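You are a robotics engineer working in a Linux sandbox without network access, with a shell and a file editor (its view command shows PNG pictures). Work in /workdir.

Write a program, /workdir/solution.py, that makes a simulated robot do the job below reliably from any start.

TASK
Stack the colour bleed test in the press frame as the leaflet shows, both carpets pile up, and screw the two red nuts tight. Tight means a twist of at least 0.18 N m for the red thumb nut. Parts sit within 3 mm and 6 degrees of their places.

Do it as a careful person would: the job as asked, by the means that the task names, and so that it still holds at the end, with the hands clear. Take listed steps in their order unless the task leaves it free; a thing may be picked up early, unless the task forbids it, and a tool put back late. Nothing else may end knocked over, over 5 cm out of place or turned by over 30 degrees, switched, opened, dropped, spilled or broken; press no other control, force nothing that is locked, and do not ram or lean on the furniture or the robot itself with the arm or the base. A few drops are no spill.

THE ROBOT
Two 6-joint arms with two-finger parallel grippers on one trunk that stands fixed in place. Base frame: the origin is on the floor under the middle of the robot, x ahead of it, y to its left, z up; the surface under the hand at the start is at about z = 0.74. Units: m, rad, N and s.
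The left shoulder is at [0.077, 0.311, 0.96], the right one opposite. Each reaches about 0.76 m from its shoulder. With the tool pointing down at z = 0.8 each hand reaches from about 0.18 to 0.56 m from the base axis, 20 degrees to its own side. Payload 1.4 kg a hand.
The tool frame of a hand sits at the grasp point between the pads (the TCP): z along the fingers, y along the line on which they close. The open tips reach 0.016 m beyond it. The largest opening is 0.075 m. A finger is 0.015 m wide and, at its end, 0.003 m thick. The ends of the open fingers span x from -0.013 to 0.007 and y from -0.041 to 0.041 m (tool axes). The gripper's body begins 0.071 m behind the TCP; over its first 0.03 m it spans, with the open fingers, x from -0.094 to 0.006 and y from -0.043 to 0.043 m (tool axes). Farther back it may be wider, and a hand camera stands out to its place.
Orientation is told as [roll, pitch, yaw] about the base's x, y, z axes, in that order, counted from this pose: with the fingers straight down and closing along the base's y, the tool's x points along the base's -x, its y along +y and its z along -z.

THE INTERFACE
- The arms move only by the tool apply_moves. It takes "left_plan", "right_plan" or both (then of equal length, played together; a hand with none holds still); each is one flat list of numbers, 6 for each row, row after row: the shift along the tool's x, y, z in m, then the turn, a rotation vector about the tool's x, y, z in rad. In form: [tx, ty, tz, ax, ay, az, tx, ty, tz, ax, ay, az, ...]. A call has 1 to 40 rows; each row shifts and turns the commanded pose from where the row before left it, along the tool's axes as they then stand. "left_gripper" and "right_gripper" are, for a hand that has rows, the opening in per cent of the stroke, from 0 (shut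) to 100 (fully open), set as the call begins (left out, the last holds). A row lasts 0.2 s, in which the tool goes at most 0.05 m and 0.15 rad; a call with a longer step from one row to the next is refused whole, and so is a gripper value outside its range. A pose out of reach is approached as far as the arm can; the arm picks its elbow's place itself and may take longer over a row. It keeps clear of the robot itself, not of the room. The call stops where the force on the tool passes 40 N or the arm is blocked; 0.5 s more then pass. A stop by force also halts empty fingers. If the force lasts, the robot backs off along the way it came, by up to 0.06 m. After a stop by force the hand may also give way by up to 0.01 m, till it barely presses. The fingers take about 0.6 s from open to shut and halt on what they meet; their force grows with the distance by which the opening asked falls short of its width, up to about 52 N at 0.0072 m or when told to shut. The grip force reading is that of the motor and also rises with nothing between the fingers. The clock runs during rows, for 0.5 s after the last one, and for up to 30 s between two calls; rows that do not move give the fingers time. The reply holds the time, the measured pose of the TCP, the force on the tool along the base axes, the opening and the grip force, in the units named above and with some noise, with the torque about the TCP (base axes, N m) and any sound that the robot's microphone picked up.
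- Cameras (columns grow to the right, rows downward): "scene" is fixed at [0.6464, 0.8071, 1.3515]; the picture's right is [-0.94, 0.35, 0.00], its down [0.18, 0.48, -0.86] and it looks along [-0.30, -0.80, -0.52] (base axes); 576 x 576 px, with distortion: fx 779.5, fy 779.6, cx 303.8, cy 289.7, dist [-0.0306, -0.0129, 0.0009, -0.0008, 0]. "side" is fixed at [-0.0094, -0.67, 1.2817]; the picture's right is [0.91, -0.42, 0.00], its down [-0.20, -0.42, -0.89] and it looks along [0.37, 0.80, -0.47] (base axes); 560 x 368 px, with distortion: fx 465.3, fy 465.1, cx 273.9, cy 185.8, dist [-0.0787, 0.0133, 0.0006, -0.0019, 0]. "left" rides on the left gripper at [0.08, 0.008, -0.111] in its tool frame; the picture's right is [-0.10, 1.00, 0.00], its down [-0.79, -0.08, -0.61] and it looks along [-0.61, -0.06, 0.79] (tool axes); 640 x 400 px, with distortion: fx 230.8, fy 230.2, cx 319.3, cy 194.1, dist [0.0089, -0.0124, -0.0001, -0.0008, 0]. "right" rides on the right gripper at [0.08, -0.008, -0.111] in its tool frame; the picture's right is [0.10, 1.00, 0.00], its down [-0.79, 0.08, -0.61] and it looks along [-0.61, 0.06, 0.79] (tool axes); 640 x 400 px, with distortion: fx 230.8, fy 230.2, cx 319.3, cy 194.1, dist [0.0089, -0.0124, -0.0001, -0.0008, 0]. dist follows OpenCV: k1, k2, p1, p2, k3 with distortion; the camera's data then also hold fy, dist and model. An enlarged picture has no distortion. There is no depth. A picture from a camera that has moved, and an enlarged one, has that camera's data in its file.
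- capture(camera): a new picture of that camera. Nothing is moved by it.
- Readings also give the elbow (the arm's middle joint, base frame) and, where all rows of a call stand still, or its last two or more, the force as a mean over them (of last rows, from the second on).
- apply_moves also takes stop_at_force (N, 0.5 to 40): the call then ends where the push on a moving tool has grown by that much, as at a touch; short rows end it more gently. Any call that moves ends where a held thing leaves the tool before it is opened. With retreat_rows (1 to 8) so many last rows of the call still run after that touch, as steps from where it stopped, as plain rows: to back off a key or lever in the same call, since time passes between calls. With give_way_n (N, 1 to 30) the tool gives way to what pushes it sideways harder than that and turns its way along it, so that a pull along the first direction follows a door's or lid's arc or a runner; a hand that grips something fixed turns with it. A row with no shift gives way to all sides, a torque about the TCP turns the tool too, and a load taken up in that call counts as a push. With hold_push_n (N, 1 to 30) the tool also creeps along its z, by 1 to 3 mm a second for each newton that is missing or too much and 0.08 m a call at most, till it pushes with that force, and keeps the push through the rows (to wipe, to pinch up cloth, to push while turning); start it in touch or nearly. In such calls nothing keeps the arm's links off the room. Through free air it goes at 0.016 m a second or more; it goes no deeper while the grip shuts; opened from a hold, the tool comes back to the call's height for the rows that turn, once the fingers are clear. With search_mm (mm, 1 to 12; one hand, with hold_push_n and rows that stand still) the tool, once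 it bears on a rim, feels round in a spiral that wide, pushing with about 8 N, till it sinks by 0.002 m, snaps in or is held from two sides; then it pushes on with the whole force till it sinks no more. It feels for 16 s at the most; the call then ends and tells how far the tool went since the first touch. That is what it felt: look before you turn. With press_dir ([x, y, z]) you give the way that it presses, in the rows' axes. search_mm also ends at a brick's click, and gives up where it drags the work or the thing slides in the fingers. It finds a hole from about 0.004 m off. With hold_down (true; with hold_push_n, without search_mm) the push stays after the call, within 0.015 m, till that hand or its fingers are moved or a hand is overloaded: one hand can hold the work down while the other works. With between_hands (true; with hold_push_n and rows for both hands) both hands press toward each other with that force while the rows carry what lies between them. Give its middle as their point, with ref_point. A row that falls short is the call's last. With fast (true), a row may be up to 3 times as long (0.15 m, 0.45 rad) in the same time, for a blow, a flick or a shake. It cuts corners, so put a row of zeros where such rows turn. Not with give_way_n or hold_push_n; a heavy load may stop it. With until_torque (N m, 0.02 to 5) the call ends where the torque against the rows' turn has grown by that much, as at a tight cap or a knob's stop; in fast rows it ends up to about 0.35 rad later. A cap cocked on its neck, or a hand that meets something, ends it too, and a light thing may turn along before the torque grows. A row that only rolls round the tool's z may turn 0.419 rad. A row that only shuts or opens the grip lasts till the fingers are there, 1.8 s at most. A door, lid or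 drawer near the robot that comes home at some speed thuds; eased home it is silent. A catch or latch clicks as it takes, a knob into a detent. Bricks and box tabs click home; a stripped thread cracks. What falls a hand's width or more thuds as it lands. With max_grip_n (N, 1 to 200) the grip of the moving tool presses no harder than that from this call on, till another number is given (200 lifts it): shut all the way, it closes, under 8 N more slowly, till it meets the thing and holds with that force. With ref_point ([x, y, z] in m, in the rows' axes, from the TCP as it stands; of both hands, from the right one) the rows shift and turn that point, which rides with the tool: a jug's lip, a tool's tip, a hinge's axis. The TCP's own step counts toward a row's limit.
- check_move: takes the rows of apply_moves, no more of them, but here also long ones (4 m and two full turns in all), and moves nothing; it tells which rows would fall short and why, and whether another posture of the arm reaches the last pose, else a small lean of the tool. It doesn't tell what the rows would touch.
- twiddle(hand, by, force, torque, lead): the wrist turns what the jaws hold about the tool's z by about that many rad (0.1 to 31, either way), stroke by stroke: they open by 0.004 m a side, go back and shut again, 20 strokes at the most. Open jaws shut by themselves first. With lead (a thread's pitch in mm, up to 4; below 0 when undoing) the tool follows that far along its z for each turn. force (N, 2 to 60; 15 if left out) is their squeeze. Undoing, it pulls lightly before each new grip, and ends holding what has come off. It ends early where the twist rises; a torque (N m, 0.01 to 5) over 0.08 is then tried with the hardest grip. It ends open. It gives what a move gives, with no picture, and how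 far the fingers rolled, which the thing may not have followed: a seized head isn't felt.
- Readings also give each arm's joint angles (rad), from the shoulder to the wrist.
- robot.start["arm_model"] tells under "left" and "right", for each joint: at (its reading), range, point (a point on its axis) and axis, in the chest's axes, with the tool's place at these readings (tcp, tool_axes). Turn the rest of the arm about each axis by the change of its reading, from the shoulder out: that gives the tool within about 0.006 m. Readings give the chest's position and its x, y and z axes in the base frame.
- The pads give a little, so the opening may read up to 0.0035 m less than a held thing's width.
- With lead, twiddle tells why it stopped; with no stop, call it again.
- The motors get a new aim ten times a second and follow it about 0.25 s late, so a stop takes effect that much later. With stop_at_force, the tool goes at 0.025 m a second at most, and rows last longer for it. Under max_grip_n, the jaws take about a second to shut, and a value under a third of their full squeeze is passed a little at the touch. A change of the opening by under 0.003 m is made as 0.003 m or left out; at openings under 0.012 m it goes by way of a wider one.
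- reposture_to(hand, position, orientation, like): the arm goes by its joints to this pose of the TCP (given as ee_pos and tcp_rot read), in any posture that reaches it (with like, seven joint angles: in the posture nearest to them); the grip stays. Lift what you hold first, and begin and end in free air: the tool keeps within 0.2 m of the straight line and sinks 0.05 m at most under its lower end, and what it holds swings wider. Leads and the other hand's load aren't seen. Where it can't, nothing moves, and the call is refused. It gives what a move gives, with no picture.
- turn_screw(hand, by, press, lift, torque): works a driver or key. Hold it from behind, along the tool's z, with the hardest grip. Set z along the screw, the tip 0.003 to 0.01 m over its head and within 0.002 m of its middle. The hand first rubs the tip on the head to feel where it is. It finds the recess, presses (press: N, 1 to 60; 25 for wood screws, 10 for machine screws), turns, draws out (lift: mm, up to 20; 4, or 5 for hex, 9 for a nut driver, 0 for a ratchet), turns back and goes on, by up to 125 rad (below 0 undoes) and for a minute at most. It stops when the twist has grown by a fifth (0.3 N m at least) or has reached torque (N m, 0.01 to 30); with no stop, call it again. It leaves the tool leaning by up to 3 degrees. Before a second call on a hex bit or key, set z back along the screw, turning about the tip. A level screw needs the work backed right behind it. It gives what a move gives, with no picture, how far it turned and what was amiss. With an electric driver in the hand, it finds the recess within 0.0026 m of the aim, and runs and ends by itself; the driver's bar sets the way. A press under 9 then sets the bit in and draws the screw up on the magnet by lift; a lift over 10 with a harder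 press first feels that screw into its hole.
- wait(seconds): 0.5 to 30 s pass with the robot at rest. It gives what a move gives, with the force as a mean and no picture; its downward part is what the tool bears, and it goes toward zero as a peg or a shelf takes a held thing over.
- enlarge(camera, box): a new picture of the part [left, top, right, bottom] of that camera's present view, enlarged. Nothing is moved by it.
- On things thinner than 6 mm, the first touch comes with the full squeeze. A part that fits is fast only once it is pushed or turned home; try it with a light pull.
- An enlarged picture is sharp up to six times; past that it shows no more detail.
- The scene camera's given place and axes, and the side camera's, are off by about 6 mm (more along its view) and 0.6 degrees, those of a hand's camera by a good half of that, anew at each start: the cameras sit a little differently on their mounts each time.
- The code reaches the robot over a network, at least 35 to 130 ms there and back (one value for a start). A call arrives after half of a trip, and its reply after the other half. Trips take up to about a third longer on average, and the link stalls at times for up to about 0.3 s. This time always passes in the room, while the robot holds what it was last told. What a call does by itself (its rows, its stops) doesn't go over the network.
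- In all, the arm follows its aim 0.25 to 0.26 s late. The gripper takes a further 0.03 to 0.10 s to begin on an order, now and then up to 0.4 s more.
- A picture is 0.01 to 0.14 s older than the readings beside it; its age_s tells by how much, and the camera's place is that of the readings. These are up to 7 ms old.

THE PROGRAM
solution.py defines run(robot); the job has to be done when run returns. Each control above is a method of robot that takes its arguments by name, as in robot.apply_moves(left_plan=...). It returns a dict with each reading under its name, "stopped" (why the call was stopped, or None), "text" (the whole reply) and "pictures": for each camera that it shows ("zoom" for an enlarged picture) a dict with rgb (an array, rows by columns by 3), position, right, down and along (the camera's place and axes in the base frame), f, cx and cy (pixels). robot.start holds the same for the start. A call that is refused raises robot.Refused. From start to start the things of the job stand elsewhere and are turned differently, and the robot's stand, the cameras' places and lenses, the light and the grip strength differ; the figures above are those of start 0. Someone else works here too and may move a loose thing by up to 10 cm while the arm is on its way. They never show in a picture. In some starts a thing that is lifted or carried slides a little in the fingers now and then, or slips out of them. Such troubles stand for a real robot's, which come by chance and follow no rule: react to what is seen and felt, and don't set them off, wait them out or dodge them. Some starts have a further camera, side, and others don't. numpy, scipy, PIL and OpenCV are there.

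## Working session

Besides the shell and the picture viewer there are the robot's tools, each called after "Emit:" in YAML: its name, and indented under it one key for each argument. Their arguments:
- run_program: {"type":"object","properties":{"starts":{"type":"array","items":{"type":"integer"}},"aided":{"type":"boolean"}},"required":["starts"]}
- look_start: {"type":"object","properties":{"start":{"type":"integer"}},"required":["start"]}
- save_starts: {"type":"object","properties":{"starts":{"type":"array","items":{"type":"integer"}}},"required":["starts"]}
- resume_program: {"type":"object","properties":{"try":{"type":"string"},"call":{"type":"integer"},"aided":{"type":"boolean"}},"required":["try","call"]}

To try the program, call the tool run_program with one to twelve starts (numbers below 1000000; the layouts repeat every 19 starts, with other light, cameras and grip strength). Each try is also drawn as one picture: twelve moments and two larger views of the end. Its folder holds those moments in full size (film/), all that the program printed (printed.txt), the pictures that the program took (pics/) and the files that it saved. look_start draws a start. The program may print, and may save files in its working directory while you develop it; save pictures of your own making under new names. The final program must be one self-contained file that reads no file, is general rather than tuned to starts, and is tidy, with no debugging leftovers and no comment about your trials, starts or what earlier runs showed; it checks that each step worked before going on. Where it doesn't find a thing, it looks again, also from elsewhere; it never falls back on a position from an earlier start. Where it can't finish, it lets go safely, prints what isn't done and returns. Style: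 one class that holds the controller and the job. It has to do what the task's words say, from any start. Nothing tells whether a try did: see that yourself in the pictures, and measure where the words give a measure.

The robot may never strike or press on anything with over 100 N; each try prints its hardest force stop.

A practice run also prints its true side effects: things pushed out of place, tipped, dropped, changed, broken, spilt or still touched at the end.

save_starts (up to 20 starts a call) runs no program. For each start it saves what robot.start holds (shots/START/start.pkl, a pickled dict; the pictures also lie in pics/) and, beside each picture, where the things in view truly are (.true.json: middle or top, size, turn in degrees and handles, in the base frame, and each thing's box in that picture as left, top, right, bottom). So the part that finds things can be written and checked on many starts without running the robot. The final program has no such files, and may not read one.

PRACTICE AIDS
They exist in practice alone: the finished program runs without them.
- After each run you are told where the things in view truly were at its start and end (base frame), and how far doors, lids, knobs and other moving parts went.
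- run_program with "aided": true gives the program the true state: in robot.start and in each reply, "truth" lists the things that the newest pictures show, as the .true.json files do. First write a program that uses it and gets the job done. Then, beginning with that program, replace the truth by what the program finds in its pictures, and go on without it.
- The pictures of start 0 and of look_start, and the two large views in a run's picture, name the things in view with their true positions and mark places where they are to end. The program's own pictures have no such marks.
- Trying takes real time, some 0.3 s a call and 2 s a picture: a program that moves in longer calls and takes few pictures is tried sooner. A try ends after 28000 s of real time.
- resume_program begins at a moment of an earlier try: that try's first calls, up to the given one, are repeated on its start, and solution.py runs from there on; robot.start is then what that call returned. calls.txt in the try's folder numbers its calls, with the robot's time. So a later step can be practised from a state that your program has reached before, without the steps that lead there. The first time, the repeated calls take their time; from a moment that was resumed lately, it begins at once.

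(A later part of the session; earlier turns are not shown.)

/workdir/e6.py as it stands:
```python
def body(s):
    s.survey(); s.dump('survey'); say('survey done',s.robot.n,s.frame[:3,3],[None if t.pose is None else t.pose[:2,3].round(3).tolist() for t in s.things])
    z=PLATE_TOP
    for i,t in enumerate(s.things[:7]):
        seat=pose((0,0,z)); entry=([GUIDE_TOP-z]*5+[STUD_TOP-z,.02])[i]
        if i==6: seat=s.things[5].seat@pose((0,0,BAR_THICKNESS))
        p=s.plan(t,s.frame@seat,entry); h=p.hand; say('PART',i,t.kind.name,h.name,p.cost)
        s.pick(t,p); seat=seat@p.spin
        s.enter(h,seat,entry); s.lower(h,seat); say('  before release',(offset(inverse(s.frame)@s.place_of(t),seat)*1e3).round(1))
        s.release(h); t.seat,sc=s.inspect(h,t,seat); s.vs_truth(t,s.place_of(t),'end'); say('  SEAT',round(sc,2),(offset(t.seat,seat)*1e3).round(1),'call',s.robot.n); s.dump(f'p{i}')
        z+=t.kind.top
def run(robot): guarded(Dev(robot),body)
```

```bash
cd /workdir && cat runs/018_start0/out.txt | grep -v "squeeze\|fit\|back" | cut -c1-220 | sed 's/  */ /g; s/\[(\[0.385, 0.025, 0.783\], -90.0)\]//'
```

```text
[ 0.3 -0.1 0.7] [ 0.3 -0.1 0.7]
[ 0.2 -0.2 0.7]
 step 392 err [ 1. 0.6 2.2 6.9 -6.2 4.8] lag [-0.2 0.1 1.1] F [-0.7, 0.9, 0.2]
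 step 395 err [ 1. -0.2 0.8 3.2 -4.4 3.9] lag [ 0.4 -0.2 1.2] F [0.5, 0.2, 1.8]
 step 396 err [ 0.1 -0.6 0.1 1.6 -2.2 1.1] lag [-0.3 -0.2 1. ] F [0.2, 0.4, 0.3]
 step 397 err [-0.7 -0.7 -0.8 -2.9 2.8 -1.1] lag [-0.9 -0.6 0.3] F [2.8, 1.3, -2.5]
 TRUTH thumb nut true [ -3. -72. 119.] 90.0 3 mine-true [-0.3 -0.7 -1. ] yaw -90.1 tilt 0.3
 step 405 err [-1.2 1. 4.4 6.2 -0.6 3.7] lag [-2.4 0.7 2.6] F [-5.3, -5.1, -1.8]
 step 406 err [ 1.3 0.6 1.3 7. -3.1 2.9] lag [-1. 1.2 3.3] F [4.3, 3.1, 0.2]
 TRUTH thumb nut true [ 1. -71. 108.] 90.0 3 mine-true [-0. -0.6 -1.3] yaw -90.2 tilt 0.3
 step 409 err [ 0.7 -0.1 -0.4 4. 0.5 -0.8] lag [-1.6 1.4 2.2] F [2.8, 2.0, 0.1]
 step 410 err [ 2. -1.2 1.2 -2.2 -5.2 -0.3] lag [-0.3 0.8 3.5] F [0.1, 0.0, 1.1]
 step 411 err [ 0.5 -1.2 -0.6 -3.3 -2.5 -1.5] lag [-0.8 0.4 2.5] F [0.6, -0.1, 0.9]
 step 412 err [-0.3 -0.1 0.5 1.1 2.4 0.5] lag [-0.6 -0.1 3.1] F [-3.0, -2.9, -0.8]
 step 413 err [ 0.1 -0.3 0.2 -2.1 2.4 -0.1] lag [-0.5 -0.2 3.3] F [-1.8, -1.0, -0.7]
 step 414 err [ 0.4 -0.1 -0.9 2.8 0.9 -12.3] lag [ 0.3 -0.6 2.4] F [5.1, 4.6, -0.7]
 T [([0.385, -0.047, 0.825], 91.0, 3)] 
 step 418 err [ 0.3 -0.2 0.6 0.5 1.8 -2.2] lag [-0.8 0.1 2.4] F [-3.8, -2.6, 0.4]
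 T [([0.386, -0.047, 0.825], 91.0, 3)] 
 step 421 err [ 0.2 0.4 0.8 1. 3.5 -0.3] lag [-0.7 0.7 2.9] F [6.9, 4.6, 0.9]
 T [([0.385, -0.047, 0.82], 90.0, 0)] 
 step 424 err [-0.2 0. 2.3 0.9 2.3 -0.2] lag [-0.9 0.4 5.2] F [-2.3, -1.7, 2.4]
 T [([0.385, -0.047, 0.82], 89.0, 0)] 
 step 427 err [0.2 0.3 5.4 1.9 1.6 2.3] lag [-0.6 0.6 9.2] F [0.2, 0.8, 5.2]
 T [([0.385, -0.047, 0.82], 89.0, 0)] 
CALL 429
 turned 430 601.9 None F [1.4, 0.7, 1.4] M [-0.08, 0.03, 0.05] 0.0256 [ -1.2 -70.7 90.3] yaw -28.8
 T [([0.385, -0.047, 0.82], -7.0, 0)] 
 turned 436 615.7 None F [5.0, 3.6, -0.3] M [-0.16, 0.16, 0.06] 0.0272 [ -4. -68.7 83.7] yaw -29.2
 T [([0.385, -0.047, 0.819], -126.0, 0)] 
 !! 442 apply_moves stopped in row 7 (right hand): the torque grew by the amount asked; the commanded pose is now the measured one ['stopped in row 7 (right hand): the torque grew by the amount asked; the commanded pose
 turned 442 626.0 stopped in row 7 (right hand): the torque grew by the amount asked; the commanded pose is now the measured one F [0.4, -0.1, 1.4] M [0.04, -0.19, 0.03] 0.026 [ -4.1 -75. 83.9] yaw 63.9
 T [([0.383, -0.046, 0.819], -146.0, 0)] [([0.384, 0.026, 0.783], -91.0)]
real 122 cpu 3 sim 628.1 calls 445
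```

```bash
cd /workdir && ls && wc -l core.py job_*.py devbase.py e6.py e7.py e8.py && cat core.py
```

```text
cal1.pkl
core.py
devbase.py
dv.py
e4.py
e5.py
e6.py
e7.py
e8.py
job_a.py
job_b.py
job_c.py
kin.py
lib.py
mk.sh
montage.py
old
pics
runs
shots
solution.py
start0
t10.py
t11.py
t12.py
t13.py
t14.py
t15.py
t16.py
t17.py
t18.py
t19.py
t8.py
t9.py
truth.py
view
vis0.py
vs.py
  513 core.py
  293 job_a.py
   55 job_b.py
  127 job_c.py
   70 devbase.py
   12 e6.py
   18 e7.py
   30 e8.py
 1118 total
"""Stacks the colour bleed test in its press frame and tightens the two thumb nuts.

The arms' readings are some degrees off, so each arm is calibrated on the press frame with its own
hand camera, and every grasp and placement is steered by fitting shape models to fresh pictures.
"""
from types import SimpleNamespace

import cv2
import numpy as np
from scipy.ndimage import maximum_filter1d
from scipy.spatial import ConvexHull
from scipy.spatial.transform import Rotation

# ---------------------------------------------------------------------------------------- geometry

UP = np.array([0.0, 0.0, 1.0])
POINTING_DOWN = np.diag([-1.0, 1.0, -1.0])


def rotation(vector):
    vector = np.asarray(vector, float)
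    return Rotation.from_rotvec(vector.reshape(-1, 3)).as_matrix().reshape(vector.shape + (3,))


def rotation_vector(matrix):
    return Rotation.from_matrix(matrix.reshape(-1, 3, 3)).as_rotvec().reshape(matrix.shape[:-1])


def pose(place=(0, 0, 0), axes=np.eye(3)):
    place = np.asarray(place, float)
    result = np.zeros(np.broadcast_shapes(place.shape[:-1], axes.shape[:-2]) + (4, 4))
    result[..., :3, :3], result[..., :3, 3], result[..., 3, 3] = axes, place, 1
    return result


def turn(axis, angle):
    """Pose that turns about the x (0), y (1) or z (2) axis."""
    return pose(axes=rotation(np.multiply.outer(angle, np.eye(3)[axis])))


def inverse(frame):
    axes = np.swapaxes(frame[..., :3, :3], -1, -2)
    return pose(-(axes @ frame[..., :3, 3:])[..., 0], axes)


def carry(frame, points):
    return points @ np.swapaxes(frame[..., :3, :3], -1, -2) + frame[..., None, :3, 3]


def raised(frame, height):
    return pose(np.multiply.outer(height, UP)) @ frame


def nudged(frame, step):
    return pose(frame[:3, 3] + step[:3], rotation(step[3:]) @ frame[:3, :3])


def offset(frame, origin):
    """Shift and turn, in base axes, that lead from origin to frame."""
    turned = frame[..., :3, :3] @ np.swapaxes(origin[..., :3, :3], -1, -2)
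    return np.concatenate([frame[..., :3, 3] - origin[..., :3, 3], rotation_vector(turned)], -1)


def heading(frame):
    return np.arctan2(frame[1, 0], frame[0, 0])


def lean(frame):
    return np.arccos(np.clip(frame[2, 2], -1, 1))


def levelled(frame, height):
    return pose([*frame[:2, 3], height]) @ turn(2, heading(frame))


def points_of(shape):
    return np.vstack([part.points for part in shape])


def box_around(points, margin):
    low, high = points.min(0) - margin, points.max(0) + margin
    return np.array([(x, y, z) for x in (low[0], high[0]) for y in (low[1], high[1]) for z in (low[2], high[2])])


def hand_pose(place, yaw, tilt=0.0):
    """Fingers down, turned by yaw; tilt leans the wrist over to the camera's side."""
    return pose(place) @ turn(2, yaw) @ pose(axes=POINTING_DOWN) @ turn(1, -np.asarray(tilt))


def camera_pose(picture):
    axes = np.array([picture['right'], picture['down'], picture['along']]).T
    return pose(picture['position'], Rotation.from_matrix(axes).as_matrix())


# -------------------------------------------------------------------------------------- kinematics

def arm_chain(model, chest, side):
    """An arm's joint axes and its tool, with all joints at zero."""
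    used = [i for i, (low, high) in enumerate(model['range']) if high > low]
    axes = np.array(model['axis'])[used]
    arm = SimpleNamespace(
        side=side, limits=np.array(model['range'])[used], points=np.array(model['point'])[used] + chest,
        axes=axes / np.linalg.norm(axes, axis=1)[:, None],
        tool=pose(np.add(model['tcp'], chest), Rotation.from_matrix(np.array(model['tool_axes']).T).as_matrix()))
    arm.tool, arm.points, arm.axes = forward(arm, -np.array(model['at'])[used])
    return arm


def forward(arm, joints):
    """Tool pose, joint points and joint axes at these joint angles."""
    chain, points, axes = pose(np.zeros(joints.shape[:-1] + (3,))), [], []
    for i in range(6):
        points.append(carry(chain, arm.points[i][None])[..., 0, :])
        axes.append(chain[..., :3, :3] @ arm.axes[i])
        turned = rotation(joints[..., i, None] * arm.axes[i])
        chain = chain @ pose(arm.points[i] - turned @ arm.points[i], turned)
    return chain @ arm.tool, np.stack(points, -2), np.stack(axes, -2)


def backward(arm, tool):
    """Joint angles, elbow up, for a tool pose. Out of reach the elbow comes out straight."""
    base, shoulder, elbow, wrist, swivel, roll = arm.points
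    upper, fore = elbow[2] - shoulder[2], np.hypot(*(wrist - elbow)[[0, 2]])
    x, z = tool[..., :3, 0], tool[..., :3, 2]
    centre = (tool[..., :3, 3] - abs(arm.tool[1, 3] - base[1]) * z - (arm.tool[0, 3] - roll[0]) * x
              - [base[0], base[1], shoulder[2]])
    azimuth = np.arctan2(centre[..., 1], centre[..., 0])
    across = np.stack([-np.sin(azimuth), np.cos(azimuth), 0 * azimuth], -1)
    pitch = np.arctan2((z * np.cross(across, UP)).sum(-1), z[..., 2]) % (2 * np.pi)
    out = np.hypot(centre[..., 0], centre[..., 1]) - (shoulder[0] - base[0]) - (swivel[2] - wrist[2]) * np.sin(pitch)
    high = centre[..., 2] - (swivel[2] - wrist[2]) * np.cos(pitch)
    bend = np.arccos(np.clip((out ** 2 + high ** 2 - upper ** 2 - fore ** 2) / (2 * upper * fore), -1, 1))
    second = np.arctan2(out, high) - np.arctan2(fore * np.sin(bend), upper + fore * np.cos(bend))
    third = bend + np.arctan2(elbow[0] - wrist[0], wrist[2] - elbow[2])
    hinge = np.cross(across, z)
    twist = np.arctan2((np.cross(x, hinge) * z).sum(-1), (x * hinge).sum(-1))
    swing = np.arcsin(np.clip((z * across).sum(-1), -1, 1))
    return np.stack([-arm.side * azimuth, second, third, pitch - second - third,
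                     np.pi / 2 + arm.side * swing, arm.side * twist], -1)


def joints_for(arm, tool):
    joints = backward(arm, tool)
    return 2 * joints - backward(arm, forward(arm, joints)[0])


def within_reach(arm, joints, margin=0.06):
    return (((joints > arm.limits[:, 0] + margin) & (joints < arm.limits[:, 1] - margin)).all(-1)
            & (joints[..., 2] > 0.42 + margin) & (joints[..., 2] < 2.6))


def paced(arm, knots, speed):
    """Joint angles, one set a row, along straight legs between knots, with a soft start and end."""
    fine = np.vstack([knots[:1]] + [np.linspace(a, b, 9)[1:] for a, b in zip(knots, knots[1:])])
    tools = forward(arm, fine)[0]
    steps = offset(tools[1:], tools[:-1])
    lengths = np.maximum(np.linalg.norm(steps[:, :3], axis=1) / speed, np.linalg.norm(steps[:, 3:], axis=1) / 0.125)
    along = np.r_[0, np.cumsum(lengths + 1e-9)]
    count = int(np.ceil(along[-1])) + 2 * (along[-1] > 2)
    pace = np.minimum(np.minimum(np.arange(count) + 1, count - np.arange(count)) / 3, 1)
    marks = np.cumsum(pace) / pace.sum() * along[-1]
    return np.stack([np.interp(marks, along, column) for column in fine.T], 1)


def gravity_torques(arm, joints, payload):
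    tool, points, axes = forward(arm, joints)
    masses = [(1.2, points[..., 2, :], 2), (1.0, points[..., 3, :], 3),
              (1.1, carry(tool, np.array([[-0.04, 0, -0.13]]))[..., 0, :], 6), (payload, tool[..., :3, 3], 6)]
    torques = np.zeros(joints.shape)
    for mass, place, borne_by in masses:
        levers = (np.cross(UP, place[..., None, :] - points) * axes).sum(-1)
        torques[..., :borne_by] += (9.81 * np.asarray(mass)[..., None] * levers)[..., :borne_by]
    return torques


MIDDLE_POSTURE = np.array([0.4, 0.7, 1.3, 0.8, 1.5, 0.0])


def corrected(arm, errors, joints, ways, payload):
    """The true tool pose, given the joints' zeros, gains, flex and backlash, and the gripper's and arm's seats."""
    zeros, gains, flex, backlash, seat, foot = np.split(errors, 6, -1)
    true_joints = (joints + zeros + gains * (joints - MIDDLE_POSTURE) + flex * gravity_torques(arm, joints, payload)
                   - backlash * ways)
    foot = pose(arm.points[0] + foot[..., :3], rotation(foot[..., 3:])) @ pose(-arm.points[0])
    return foot @ forward(arm, true_joints)[0] @ pose(seat[..., :3], rotation(seat[..., 3:]))


# ------------------------------------------------------------------------------------------ shapes

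NOTHING, DARK, METAL, RED, BLUE, AMBER, FELT, PLAIN, HAND = range(9)


def solid(corners, material, weight=1.0, spacing=0.003, above=-1.0):
    """A convex solid: its planes, and samples of those edges that lie higher than `above`."""
    corners = np.array(corners, float)
    hull = ConvexHull(corners)
    normals, samples = hull.equations[:, :3], [np.zeros((0, 13))]
    for i, triangle in enumerate(hull.simplices):
        for k, j in enumerate(hull.neighbors[i]):
            if j > i and normals[i] @ normals[j] < 1 - 1e-6:
                a, b = corners[np.delete(triangle, k)]
                length = np.linalg.norm(b - a)
                count = max(1, round(length / spacing))
                shared = np.r_[(b - a) / length, normals[i], normals[j], weight * min(1, 2 * length / count / spacing)]
                samples.append(np.c_[a + np.outer((np.arange(count) + 0.5) / count, b - a), np.tile(shared, (count, 1))])
    samples = np.vstack(samples)
    return SimpleNamespace(points=np.vstack([corners[::1 + len(corners) // 32], samples[::1 + len(samples) // 120, :3]]),
                           planes=np.unique(hull.equations.round(6), axis=0), material=material,
                           edges=samples[(samples[:, 2] > above) & (samples[:, 12] > 0)])


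def block(xs, ys, zs, material, **options):
    return solid([(x, y, z) for x in xs for y in ys for z in zs], material, **options)


def slab(half_width, half_length, zs, material, x=0.0, **options):
    return block((x - half_width, x + half_width), (-half_length, half_length), zs, material, **options)


def drum(radius, zs, material, y=0.0, sides=32, **options):
    angles = np.arange(sides) * 2 * np.pi / sides
    return solid([(radius * np.cos(a), y + radius * np.sin(a), z) for z in zs for a in angles], material, **options)


PLATE_TOP, GUIDE_TOP, STUD_TOP, STUD_Y = 0.015, 0.050, 0.086, 0.072
BAR_THICKNESS, PEG_TOP = 0.01, 0.028
TIP = 0.016
OPENING = 0.075


def frame_shape():
    floor = PLATE_TOP - 0.001
    shape = [slab(0.0412, 0.0891, (0, floor), METAL, spacing=0.005, above=floor - 1e-4)]
    for end in (1, -1):
        shape.append(block((-0.0268, 0.0268), (end * 0.0513, end * 0.0548), (floor, GUIDE_TOP), DARK))
        for side in (1, -1):
            shape.append(block((side * 0.0233, side * 0.0268), (end * 0.0374, end * 0.0548), (floor, GUIDE_TOP), DARK))
        shape.append(drum(0.004, (floor, STUD_TOP - 0.001), METAL, end * STUD_Y, sides=20, weight=0.7))
    return shape


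def carpet_shape(colour):
    return [slab(0.0211, 0.0486, (0.0035, 0.009), colour, spacing=0.002), slab(0.022, 0.05, (0, 0.0035), PLAIN, weight=0)]


def plate_shape():
    return [slab(0.022, 0.0496, (0, 0.006), AMBER, spacing=0.002)]


def felt_shape(width=0.044):
    return [slab(width / 2 - 0.0002, 0.0498, (0, 0.006), FELT, spacing=0.002, above=0.0059)]


def bar_shape():
    top = BAR_THICKNESS
    return [slab(0.0215, 0.0875, (0, top), METAL, above=top - 1e-4),
            drum(0.005, (top, PEG_TOP - 0.001), METAL, sides=20, weight=0.4)] + [
        drum(0.005, (top - 1e-4, top + 5e-5), PLAIN, end * STUD_Y, sides=20, weight=2, above=top) for end in (1, -1)]


def load_shape():
    return [drum(0.025, (0.0004, 0.0396), DARK, sides=64), drum(0.008, (0.0396, 0.0504), DARK),
            drum(0.012, (0.0504, 0.0615), DARK)]


def nut_shape():
    return [drum(0.0137, (0.0063, 0.0195), RED, sides=48, spacing=0.0015), drum(0.009, (0, 0.0063), RED, weight=0.3),
            drum(0.0042, (0.0194, 0.01955), DARK, sides=24, above=0.0195, spacing=0.0015)]


FINGER = [(0.0, -0.004, 0.0, 0.00285), (0.025, -0.026, 0.00035, 0.0075), (0.072, -0.064, 0.003, 0.027)]


def finger_shape(opening, material, margin=0.0, **options):
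    """Both fingers. FINGER lists height over the tip, back edge, inner face and outer face."""
    shape = []
    for side in (1, -1):
        rings = [[(x, side * (y + opening / 2), TIP - height + margin) for x in (0.006 + margin, back - margin)
                  for y in (inner - margin, outer + margin)] for height, back, inner, outer in FINGER]
        shape += [solid(low + high, material, **options) for low, high in zip(rings, rings[1:])]
    return shape


def hand_shape(opening, margin=0.0):
    return finger_shape(opening, HAND, margin, spacing=0.004) + [
        slab(0.035 + margin, opening / 2 + 0.026, (-0.072, -0.056), HAND, x=-0.029, spacing=0.008),
        slab(0.05 + margin, 0.044, (-0.2, -0.071), HAND, x=-0.044, spacing=0.015),
        block((0, 0.097), (-0.021, 0.021), (-0.128, -0.098), HAND, spacing=0.008)]


def distance(shape, points):
    return np.min([(points @ part.planes[:, :3].T + part.planes[:, 3]).max(-1).min(-1) for part in shape], 0)


def clearance(shape, places, scene):
    """The least gap between a shape at each of some poses and a scene of (shape, pose) pairs."""
    gaps, own = np.full(len(places), 0.05), points_of(shape)
    for other, place in scene:
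        relative, theirs = inverse(place) @ places, points_of(other)
        moved = carry(relative, own)
        near = ((moved.max(1) > theirs.min(0) - 0.05) & (moved.min(1) < theirs.max(0) + 0.05)).all(1)
        if near.any():
            gaps[near] = np.min([gaps[near], distance(other, moved[near]),
                                 distance(shape, carry(inverse(relative[near]), theirs))], 0)
    return gaps


# ------------------------------------------------------------------------------------------ vision

EDGE_SIGNS = {AMBER: (0, 0, -1), BLUE: (0, 0, 1), RED: (0, 1, 0), DARK: (-1, 0, 0)}


def prepared(picture, camera):
    """An undistorted picture in channels of brightness, redness and blueness, with its camera."""
    lens = np.array([[picture['f'], 0, picture['cx']], [0, picture.get('fy', picture['f']), picture['cy']], [0, 0, 1]])
    rgb = np.ascontiguousarray(picture['rgb'])
    if picture.get('dist') is not None:
        rgb = cv2.undistort(rgb, lens, np.array(picture['dist'], float))
    red, green, blue = cv2.split(cv2.GaussianBlur(rgb.astype(np.float32), (0, 0), 0.8))
    total = red + green + blue + 30
    channels = cv2.merge([total / 3, 2 * (red - green) / total, 3 * (blue - (red + green) / 2) / total])
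    tints = cv2.merge([np.log(total / 3), np.log((red + 8) / (green + 8)), np.log((blue + 8) / (green + 8))])
    return SimpleNamespace(rgb=rgb, channels=channels, tints=tints, focal=lens[[0, 1], [0, 1]], centre=lens[:2, 2],
                           camera=camera)


def pixels(view, points):
    local = carry(inverse(view.camera), points)
    return local[:, :2] / np.maximum(local[:, 2:], 1e-3) * view.focal + view.centre, local[:, 2]


def inside(view, spots, border=3):
    return ((spots > border) & (spots < np.array(view.rgb.shape[1::-1]) - 1 - border)).all(-1)


def sample(image, spots):
    spots = spots.astype(np.float32)
    return cv2.remap(image, spots[..., 0], spots[..., 1], cv2.INTER_LINEAR, borderMode=cv2.BORDER_REPLICATE)


def cast(view, scene, spots):
    """Depth, material and surface normal met at each pixel, in a scene of (shape, pose) pairs."""
    rays = np.c_[(spots - view.centre) / view.focal, np.ones(len(spots))] @ view.camera[:3, :3].T
    depth, material, normal = np.full(len(rays), np.inf), np.zeros(len(rays), int), np.zeros((len(rays), 3))
    for shape, place in scene:
        eye, local = carry(inverse(place), view.camera[None, :3, 3])[0], rays @ place[:3, :3]
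        for part in shape:
            rate = local @ part.planes[:, :3].T + 1e-12
            crossing = -(part.planes @ np.r_[eye, 1]) / rate
            entries = np.where(rate < 0, crossing, -np.inf)
            entry = entries.max(1)
            hit = (entry > 0) & (entry < depth) & (entry < np.where(rate < 0, np.inf, crossing).min(1))
            depth[hit], material[hit] = entry[hit], part.material
            normal[hit] = part.planes[entries[hit].argmax(1), :3]
    return depth, material, normal


def outline(view, shape, place, others):
    """The edge points of a shape that the view should show, and how they move with the shape's pose."""
    edges = np.vstack([part.edges for part in shape])
    to_eye = carry(inverse(place), view.camera[None, :3, 3]) - edges[:, :3]
    first, second = (to_eye * edges[:, 6:9]).sum(1) > 0, (to_eye * edges[:, 9:12]).sum(1) > 0
    edges = edges[(first != second) | (first & ((edges[:, 6:9] * edges[:, 9:12]).sum(1) < 0.8))]
    points = carry(place, edges[:, :3])
    spots, depth = pixels(view, points)
    along = pixels(view, points + 1e-4 * edges[:, 3:6] @ place[:3, :3].T)[0] - spots
    length = np.linalg.norm(along, axis=1) + 1e-9
    normals = np.c_[-along[:, 1], along[:, 0]] / length[:, None]
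    weights = edges[:, 12] * np.clip(length * depth / (1e-4 * view.focal[0]), 0, 1)
    scene = [(shape, place)] + list(others)
    met, material, face = (a.reshape((3, len(spots)) + a.shape[1:]) for a in cast(
        view, scene, np.vstack([spots - 1.5 * normals, spots + 1.5 * normals, spots])))
    creased = ((face[0] * face[1]).sum(1) < 0.8) & np.isin(material[0], (METAL, FELT))
    keep = (inside(view, spots) & (depth > 0.02) & (met[2] > depth - 0.001) & (material != HAND).all(0)
            & ((material[0] != material[1]) | creased))
    slope = np.c_[normals * view.focal, -(normals * (spots - view.centre)).sum(1)] / depth[:, None]
    slope = slope @ view.camera[:3, :3].T
    return SimpleNamespace(spots=spots[keep], normals=normals[keep], weights=weights[keep], sides=material[:2, keep],
                           jacobian=np.c_[slope, np.cross(points - place[:3, 3], slope)][keep], points=points[keep])


def edge_strengths(view, line, reach):
    """How much each pixel across each outline point looks like the expected edge."""
    steps = np.arange(-reach - 1, reach + 2)[None, :, None] * line.normals[:, None]
    along = line.normals[:, ::-1] * [1, -1]
    strips = sum(sample(view.channels, (line.spots + k * along)[:, None] + steps) for k in (-2, 0, 2)) / 3
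    change = strips[:, 2:] - strips[:, :-2]
    change[..., 0] *= 1.7 / (cv2.blur(strips[..., 0], (15, 1))[:, 1:-1] + 10)
    strengths = np.linalg.norm(change, axis=2)
    for material, sign in EDGE_SIGNS.items():
        for side, way in zip(line.sides, (-1, 1)):
            strengths[side == material] = np.maximum(0, way * change[side == material] @ np.array(sign, np.float32))
    return strengths


def edge_candidates(strengths):
    """Offsets and merits of the four clearest edges across each outline point."""
    middle = strengths[:, 1:-1]
    peaks = np.where((middle > strengths[:, :-2]) & (middle >= strengths[:, 2:]), middle, 0)
    rows, best = np.arange(len(peaks))[:, None], np.argsort(-peaks, 1)[:, :4]
    before, at, after = (strengths[rows, best + k] for k in range(3))
    shift = np.clip(0.5 * (before - after) / np.minimum(before - 2 * at + after, -1e-9), -0.5, 0.5)
    height = peaks[rows, best]
    merit = (height / (height + 0.05)) ** 2 * np.sqrt(height / (height[:, :1] + 1e-9))
    return best + 1 + shift - strengths.shape[1] // 2, merit


def spread(shift, turned, axes=np.eye(3)):
    """Square root of a pose's covariance, from its deviations along and about some axes."""
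    result = np.zeros((6, 6))
    result[:3, :3], result[3:, 3:] = axes * shift, axes * turned
    return result


def hunt(view, shape, place, others, doubt):
    """The pose, among many drawn from the doubt about it, whose outline lies best on edges."""
    line = outline(view, shape, place, others)
    if len(line.spots) < 10:
        return place
    pick, random = slice(None, None, 1 + len(line.spots) // 250), np.random.default_rng(0)
    slopes = line.jacobian[pick] @ doubt
    reach = int(np.clip(3 * np.linalg.norm(slopes, axis=1).max(), 5, 150))
    strengths = edge_strengths(view, line, reach)[pick]
    strengths = strengths / (strengths + 0.15)
    best = np.zeros((1, 6))
    for width in (1.1, 0.4, 0.15):
        tries = best[random.integers(len(best), size=2500)] + random.normal(0, width, (2500, 6))
        slack = 1 + 2 * int(width * reach / 20)
        widened = cv2.blur(maximum_filter1d(strengths, slack, axis=1), (slack + 2, 1))
        found = np.take_along_axis(widened, np.clip((slopes @ tries.T).round().astype(int) + reach, 0, 2 * reach), 1)
        best = tries[np.argsort(0.003 * (tries ** 2).sum(1) - np.average(found, 0, line.weights[pick] + 1e-9))[:12]]
    return nudged(place, doubt @ best[0])


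def fit(view, shape, guess, others, doubt):
    """Fits a shape's pose to a view. The score is the share of its outline found on edges."""
    place = hunt(view, shape, guess, others, doubt)
    prior = np.linalg.inv(doubt @ doubt.T)
    for reach in (7, 4, 2.5):
        line = outline(view, shape, place, others)
        if len(line.spots) < 10:
            return SimpleNamespace(pose=guess, score=0.0, information=np.zeros((6, 6)), line=line)
        offsets, merits = edge_candidates(edge_strengths(view, line, int(1.5 * reach) + 2))
        step, drift = np.zeros(6), offset(place, guess)
        for width in np.geomspace(0.7 * reach, 0.35 * reach, 6):
            odds = merits * np.exp(-0.5 * ((offsets - (line.jacobian @ step)[:, None]) / width) ** 2)
            line.support = odds.sum(1) / (odds.sum(1) + 0.1)
            line.aims = (odds * offsets).sum(1) / (odds.sum(1) + 1e-12)
            pull = line.jacobian.T * line.weights * line.support * 0.2 / width ** 2
            information = pull @ line.jacobian
            step = np.linalg.solve(information + prior, pull @ line.aims - prior @ drift)
        place = nudged(place, step)
    return SimpleNamespace(pose=place, score=np.average(line.support, weights=line.weights + 1e-9),
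                           information=information, line=line)


GRID_STEP = 0.003
GRID = np.stack(np.meshgrid(np.arange(0.13, 0.8, GRID_STEP), np.arange(-0.48, 0.48, GRID_STEP), indexing='ij'), -1)


def top_view(view, height):
    """A view's tints on a level grid at some height, and where on the grid they can be seen."""
    spots, depth = pixels(view, np.c_[GRID.reshape(-1, 2), np.full(GRID[..., 0].size, height)])
    spots, depth = spots.reshape(GRID.shape), depth.reshape(GRID.shape[:2])
    if not hasattr(view, 'free'):
        coarse = np.stack(np.meshgrid(*(np.arange(2, size, 4) for size in view.rgb.shape[1::-1])), -1)
        hidden = cast(view, view.blinds, coarse.reshape(-1, 2))[1].reshape(coarse.shape[:2]) == HAND
        view.free = cv2.resize(1 - cv2.dilate(hidden.astype(np.float32), None), view.rgb.shape[1::-1])
    return sample(view.tints, spots), inside(view, spots) & (depth > 0.02) & (sample(view.free, spots) > 0.9)


def likeness(tints, colour):
    return np.exp(-0.5 * (((tints - colour[0]) / colour[1]) ** 2).sum(-1) ** 2 / 4)


def oblong_probes(half_width, half_length):
    """Probe points within an oblong, and in a group outside each of its sides."""
    marks = np.linspace(-1, 1, 5)
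    inner = [(x * (half_width - 0.005), y * (half_length - 0.006)) for x in marks[::2] for y in marks]
    outer = [[(side * (half_width + 0.007), 0.8 * half_length * mark) for mark in marks] for side in (1, -1)] + [
        [(0.7 * half_width * mark, side * (half_length + 0.007)) for mark in marks] for side in (1, -1)]
    return np.array(inner), np.array(outer), np.radians(np.arange(-90, 90, 4))


def ring_probes(inner_radius, outer_radius):
    ring = np.stack([np.cos(np.arange(16) * np.pi / 8), np.sin(np.arange(16) * np.pi / 8)], 1)
    return ring * inner_radius, ring[None] * outer_radius, np.zeros(1)


def candidates(views, kind, foot, count=4):
    """The places where the views, laid over each other, best show a kind of thing standing at some height."""
    total, weight = np.zeros(GRID.shape[:2]), np.full(GRID.shape[:2], 1e-6)
    for view in views:
        tints, seen = top_view(view, foot + kind.top)
        share = seen / (((GRID - view.camera[:2, 3]) ** 2).sum(-1) + 0.05) ** 2
        total, weight = total + share * likeness(tints - view.table, kind.colour), weight + share
    merged = np.where(weight > 1e-3, total / weight, 0.3).astype(np.float32)
    cells = np.argwhere(cv2.blur(merged * (weight > 1e-3), (7, 7)) > 0.35)[:, ::-1]
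    cells = cells[::1 + len(cells) // 30000]
    if not len(cells):
        return []
    inner, outer, yaws = kind.probes
    scores = []
    for yaw in yaws:
        values = [sample(merged, cells[:, None] + (points @ turn(2, yaw)[:2, :2].T)[:, ::-1] / GRID_STEP).mean(1)
                  for points in [inner, *outer]]
        scores.append(values[0] - 0.5 * np.max(values[1:], 0) - 0.5 * np.mean(values[1:], 0))
    places, best, found = GRID[cells[:, 1], cells[:, 0]], np.max(scores, 0), []
    while len(found) < count and best.max() > 0.25:
        i = best.argmax()
        found.append((best[i], pose([*places[i], foot]) @ turn(2, yaws[np.argmax(scores, 0)[i]])))
        best = np.where(np.linalg.norm(places - places[i], axis=1) < 0.027, 0, best)
    return found
```

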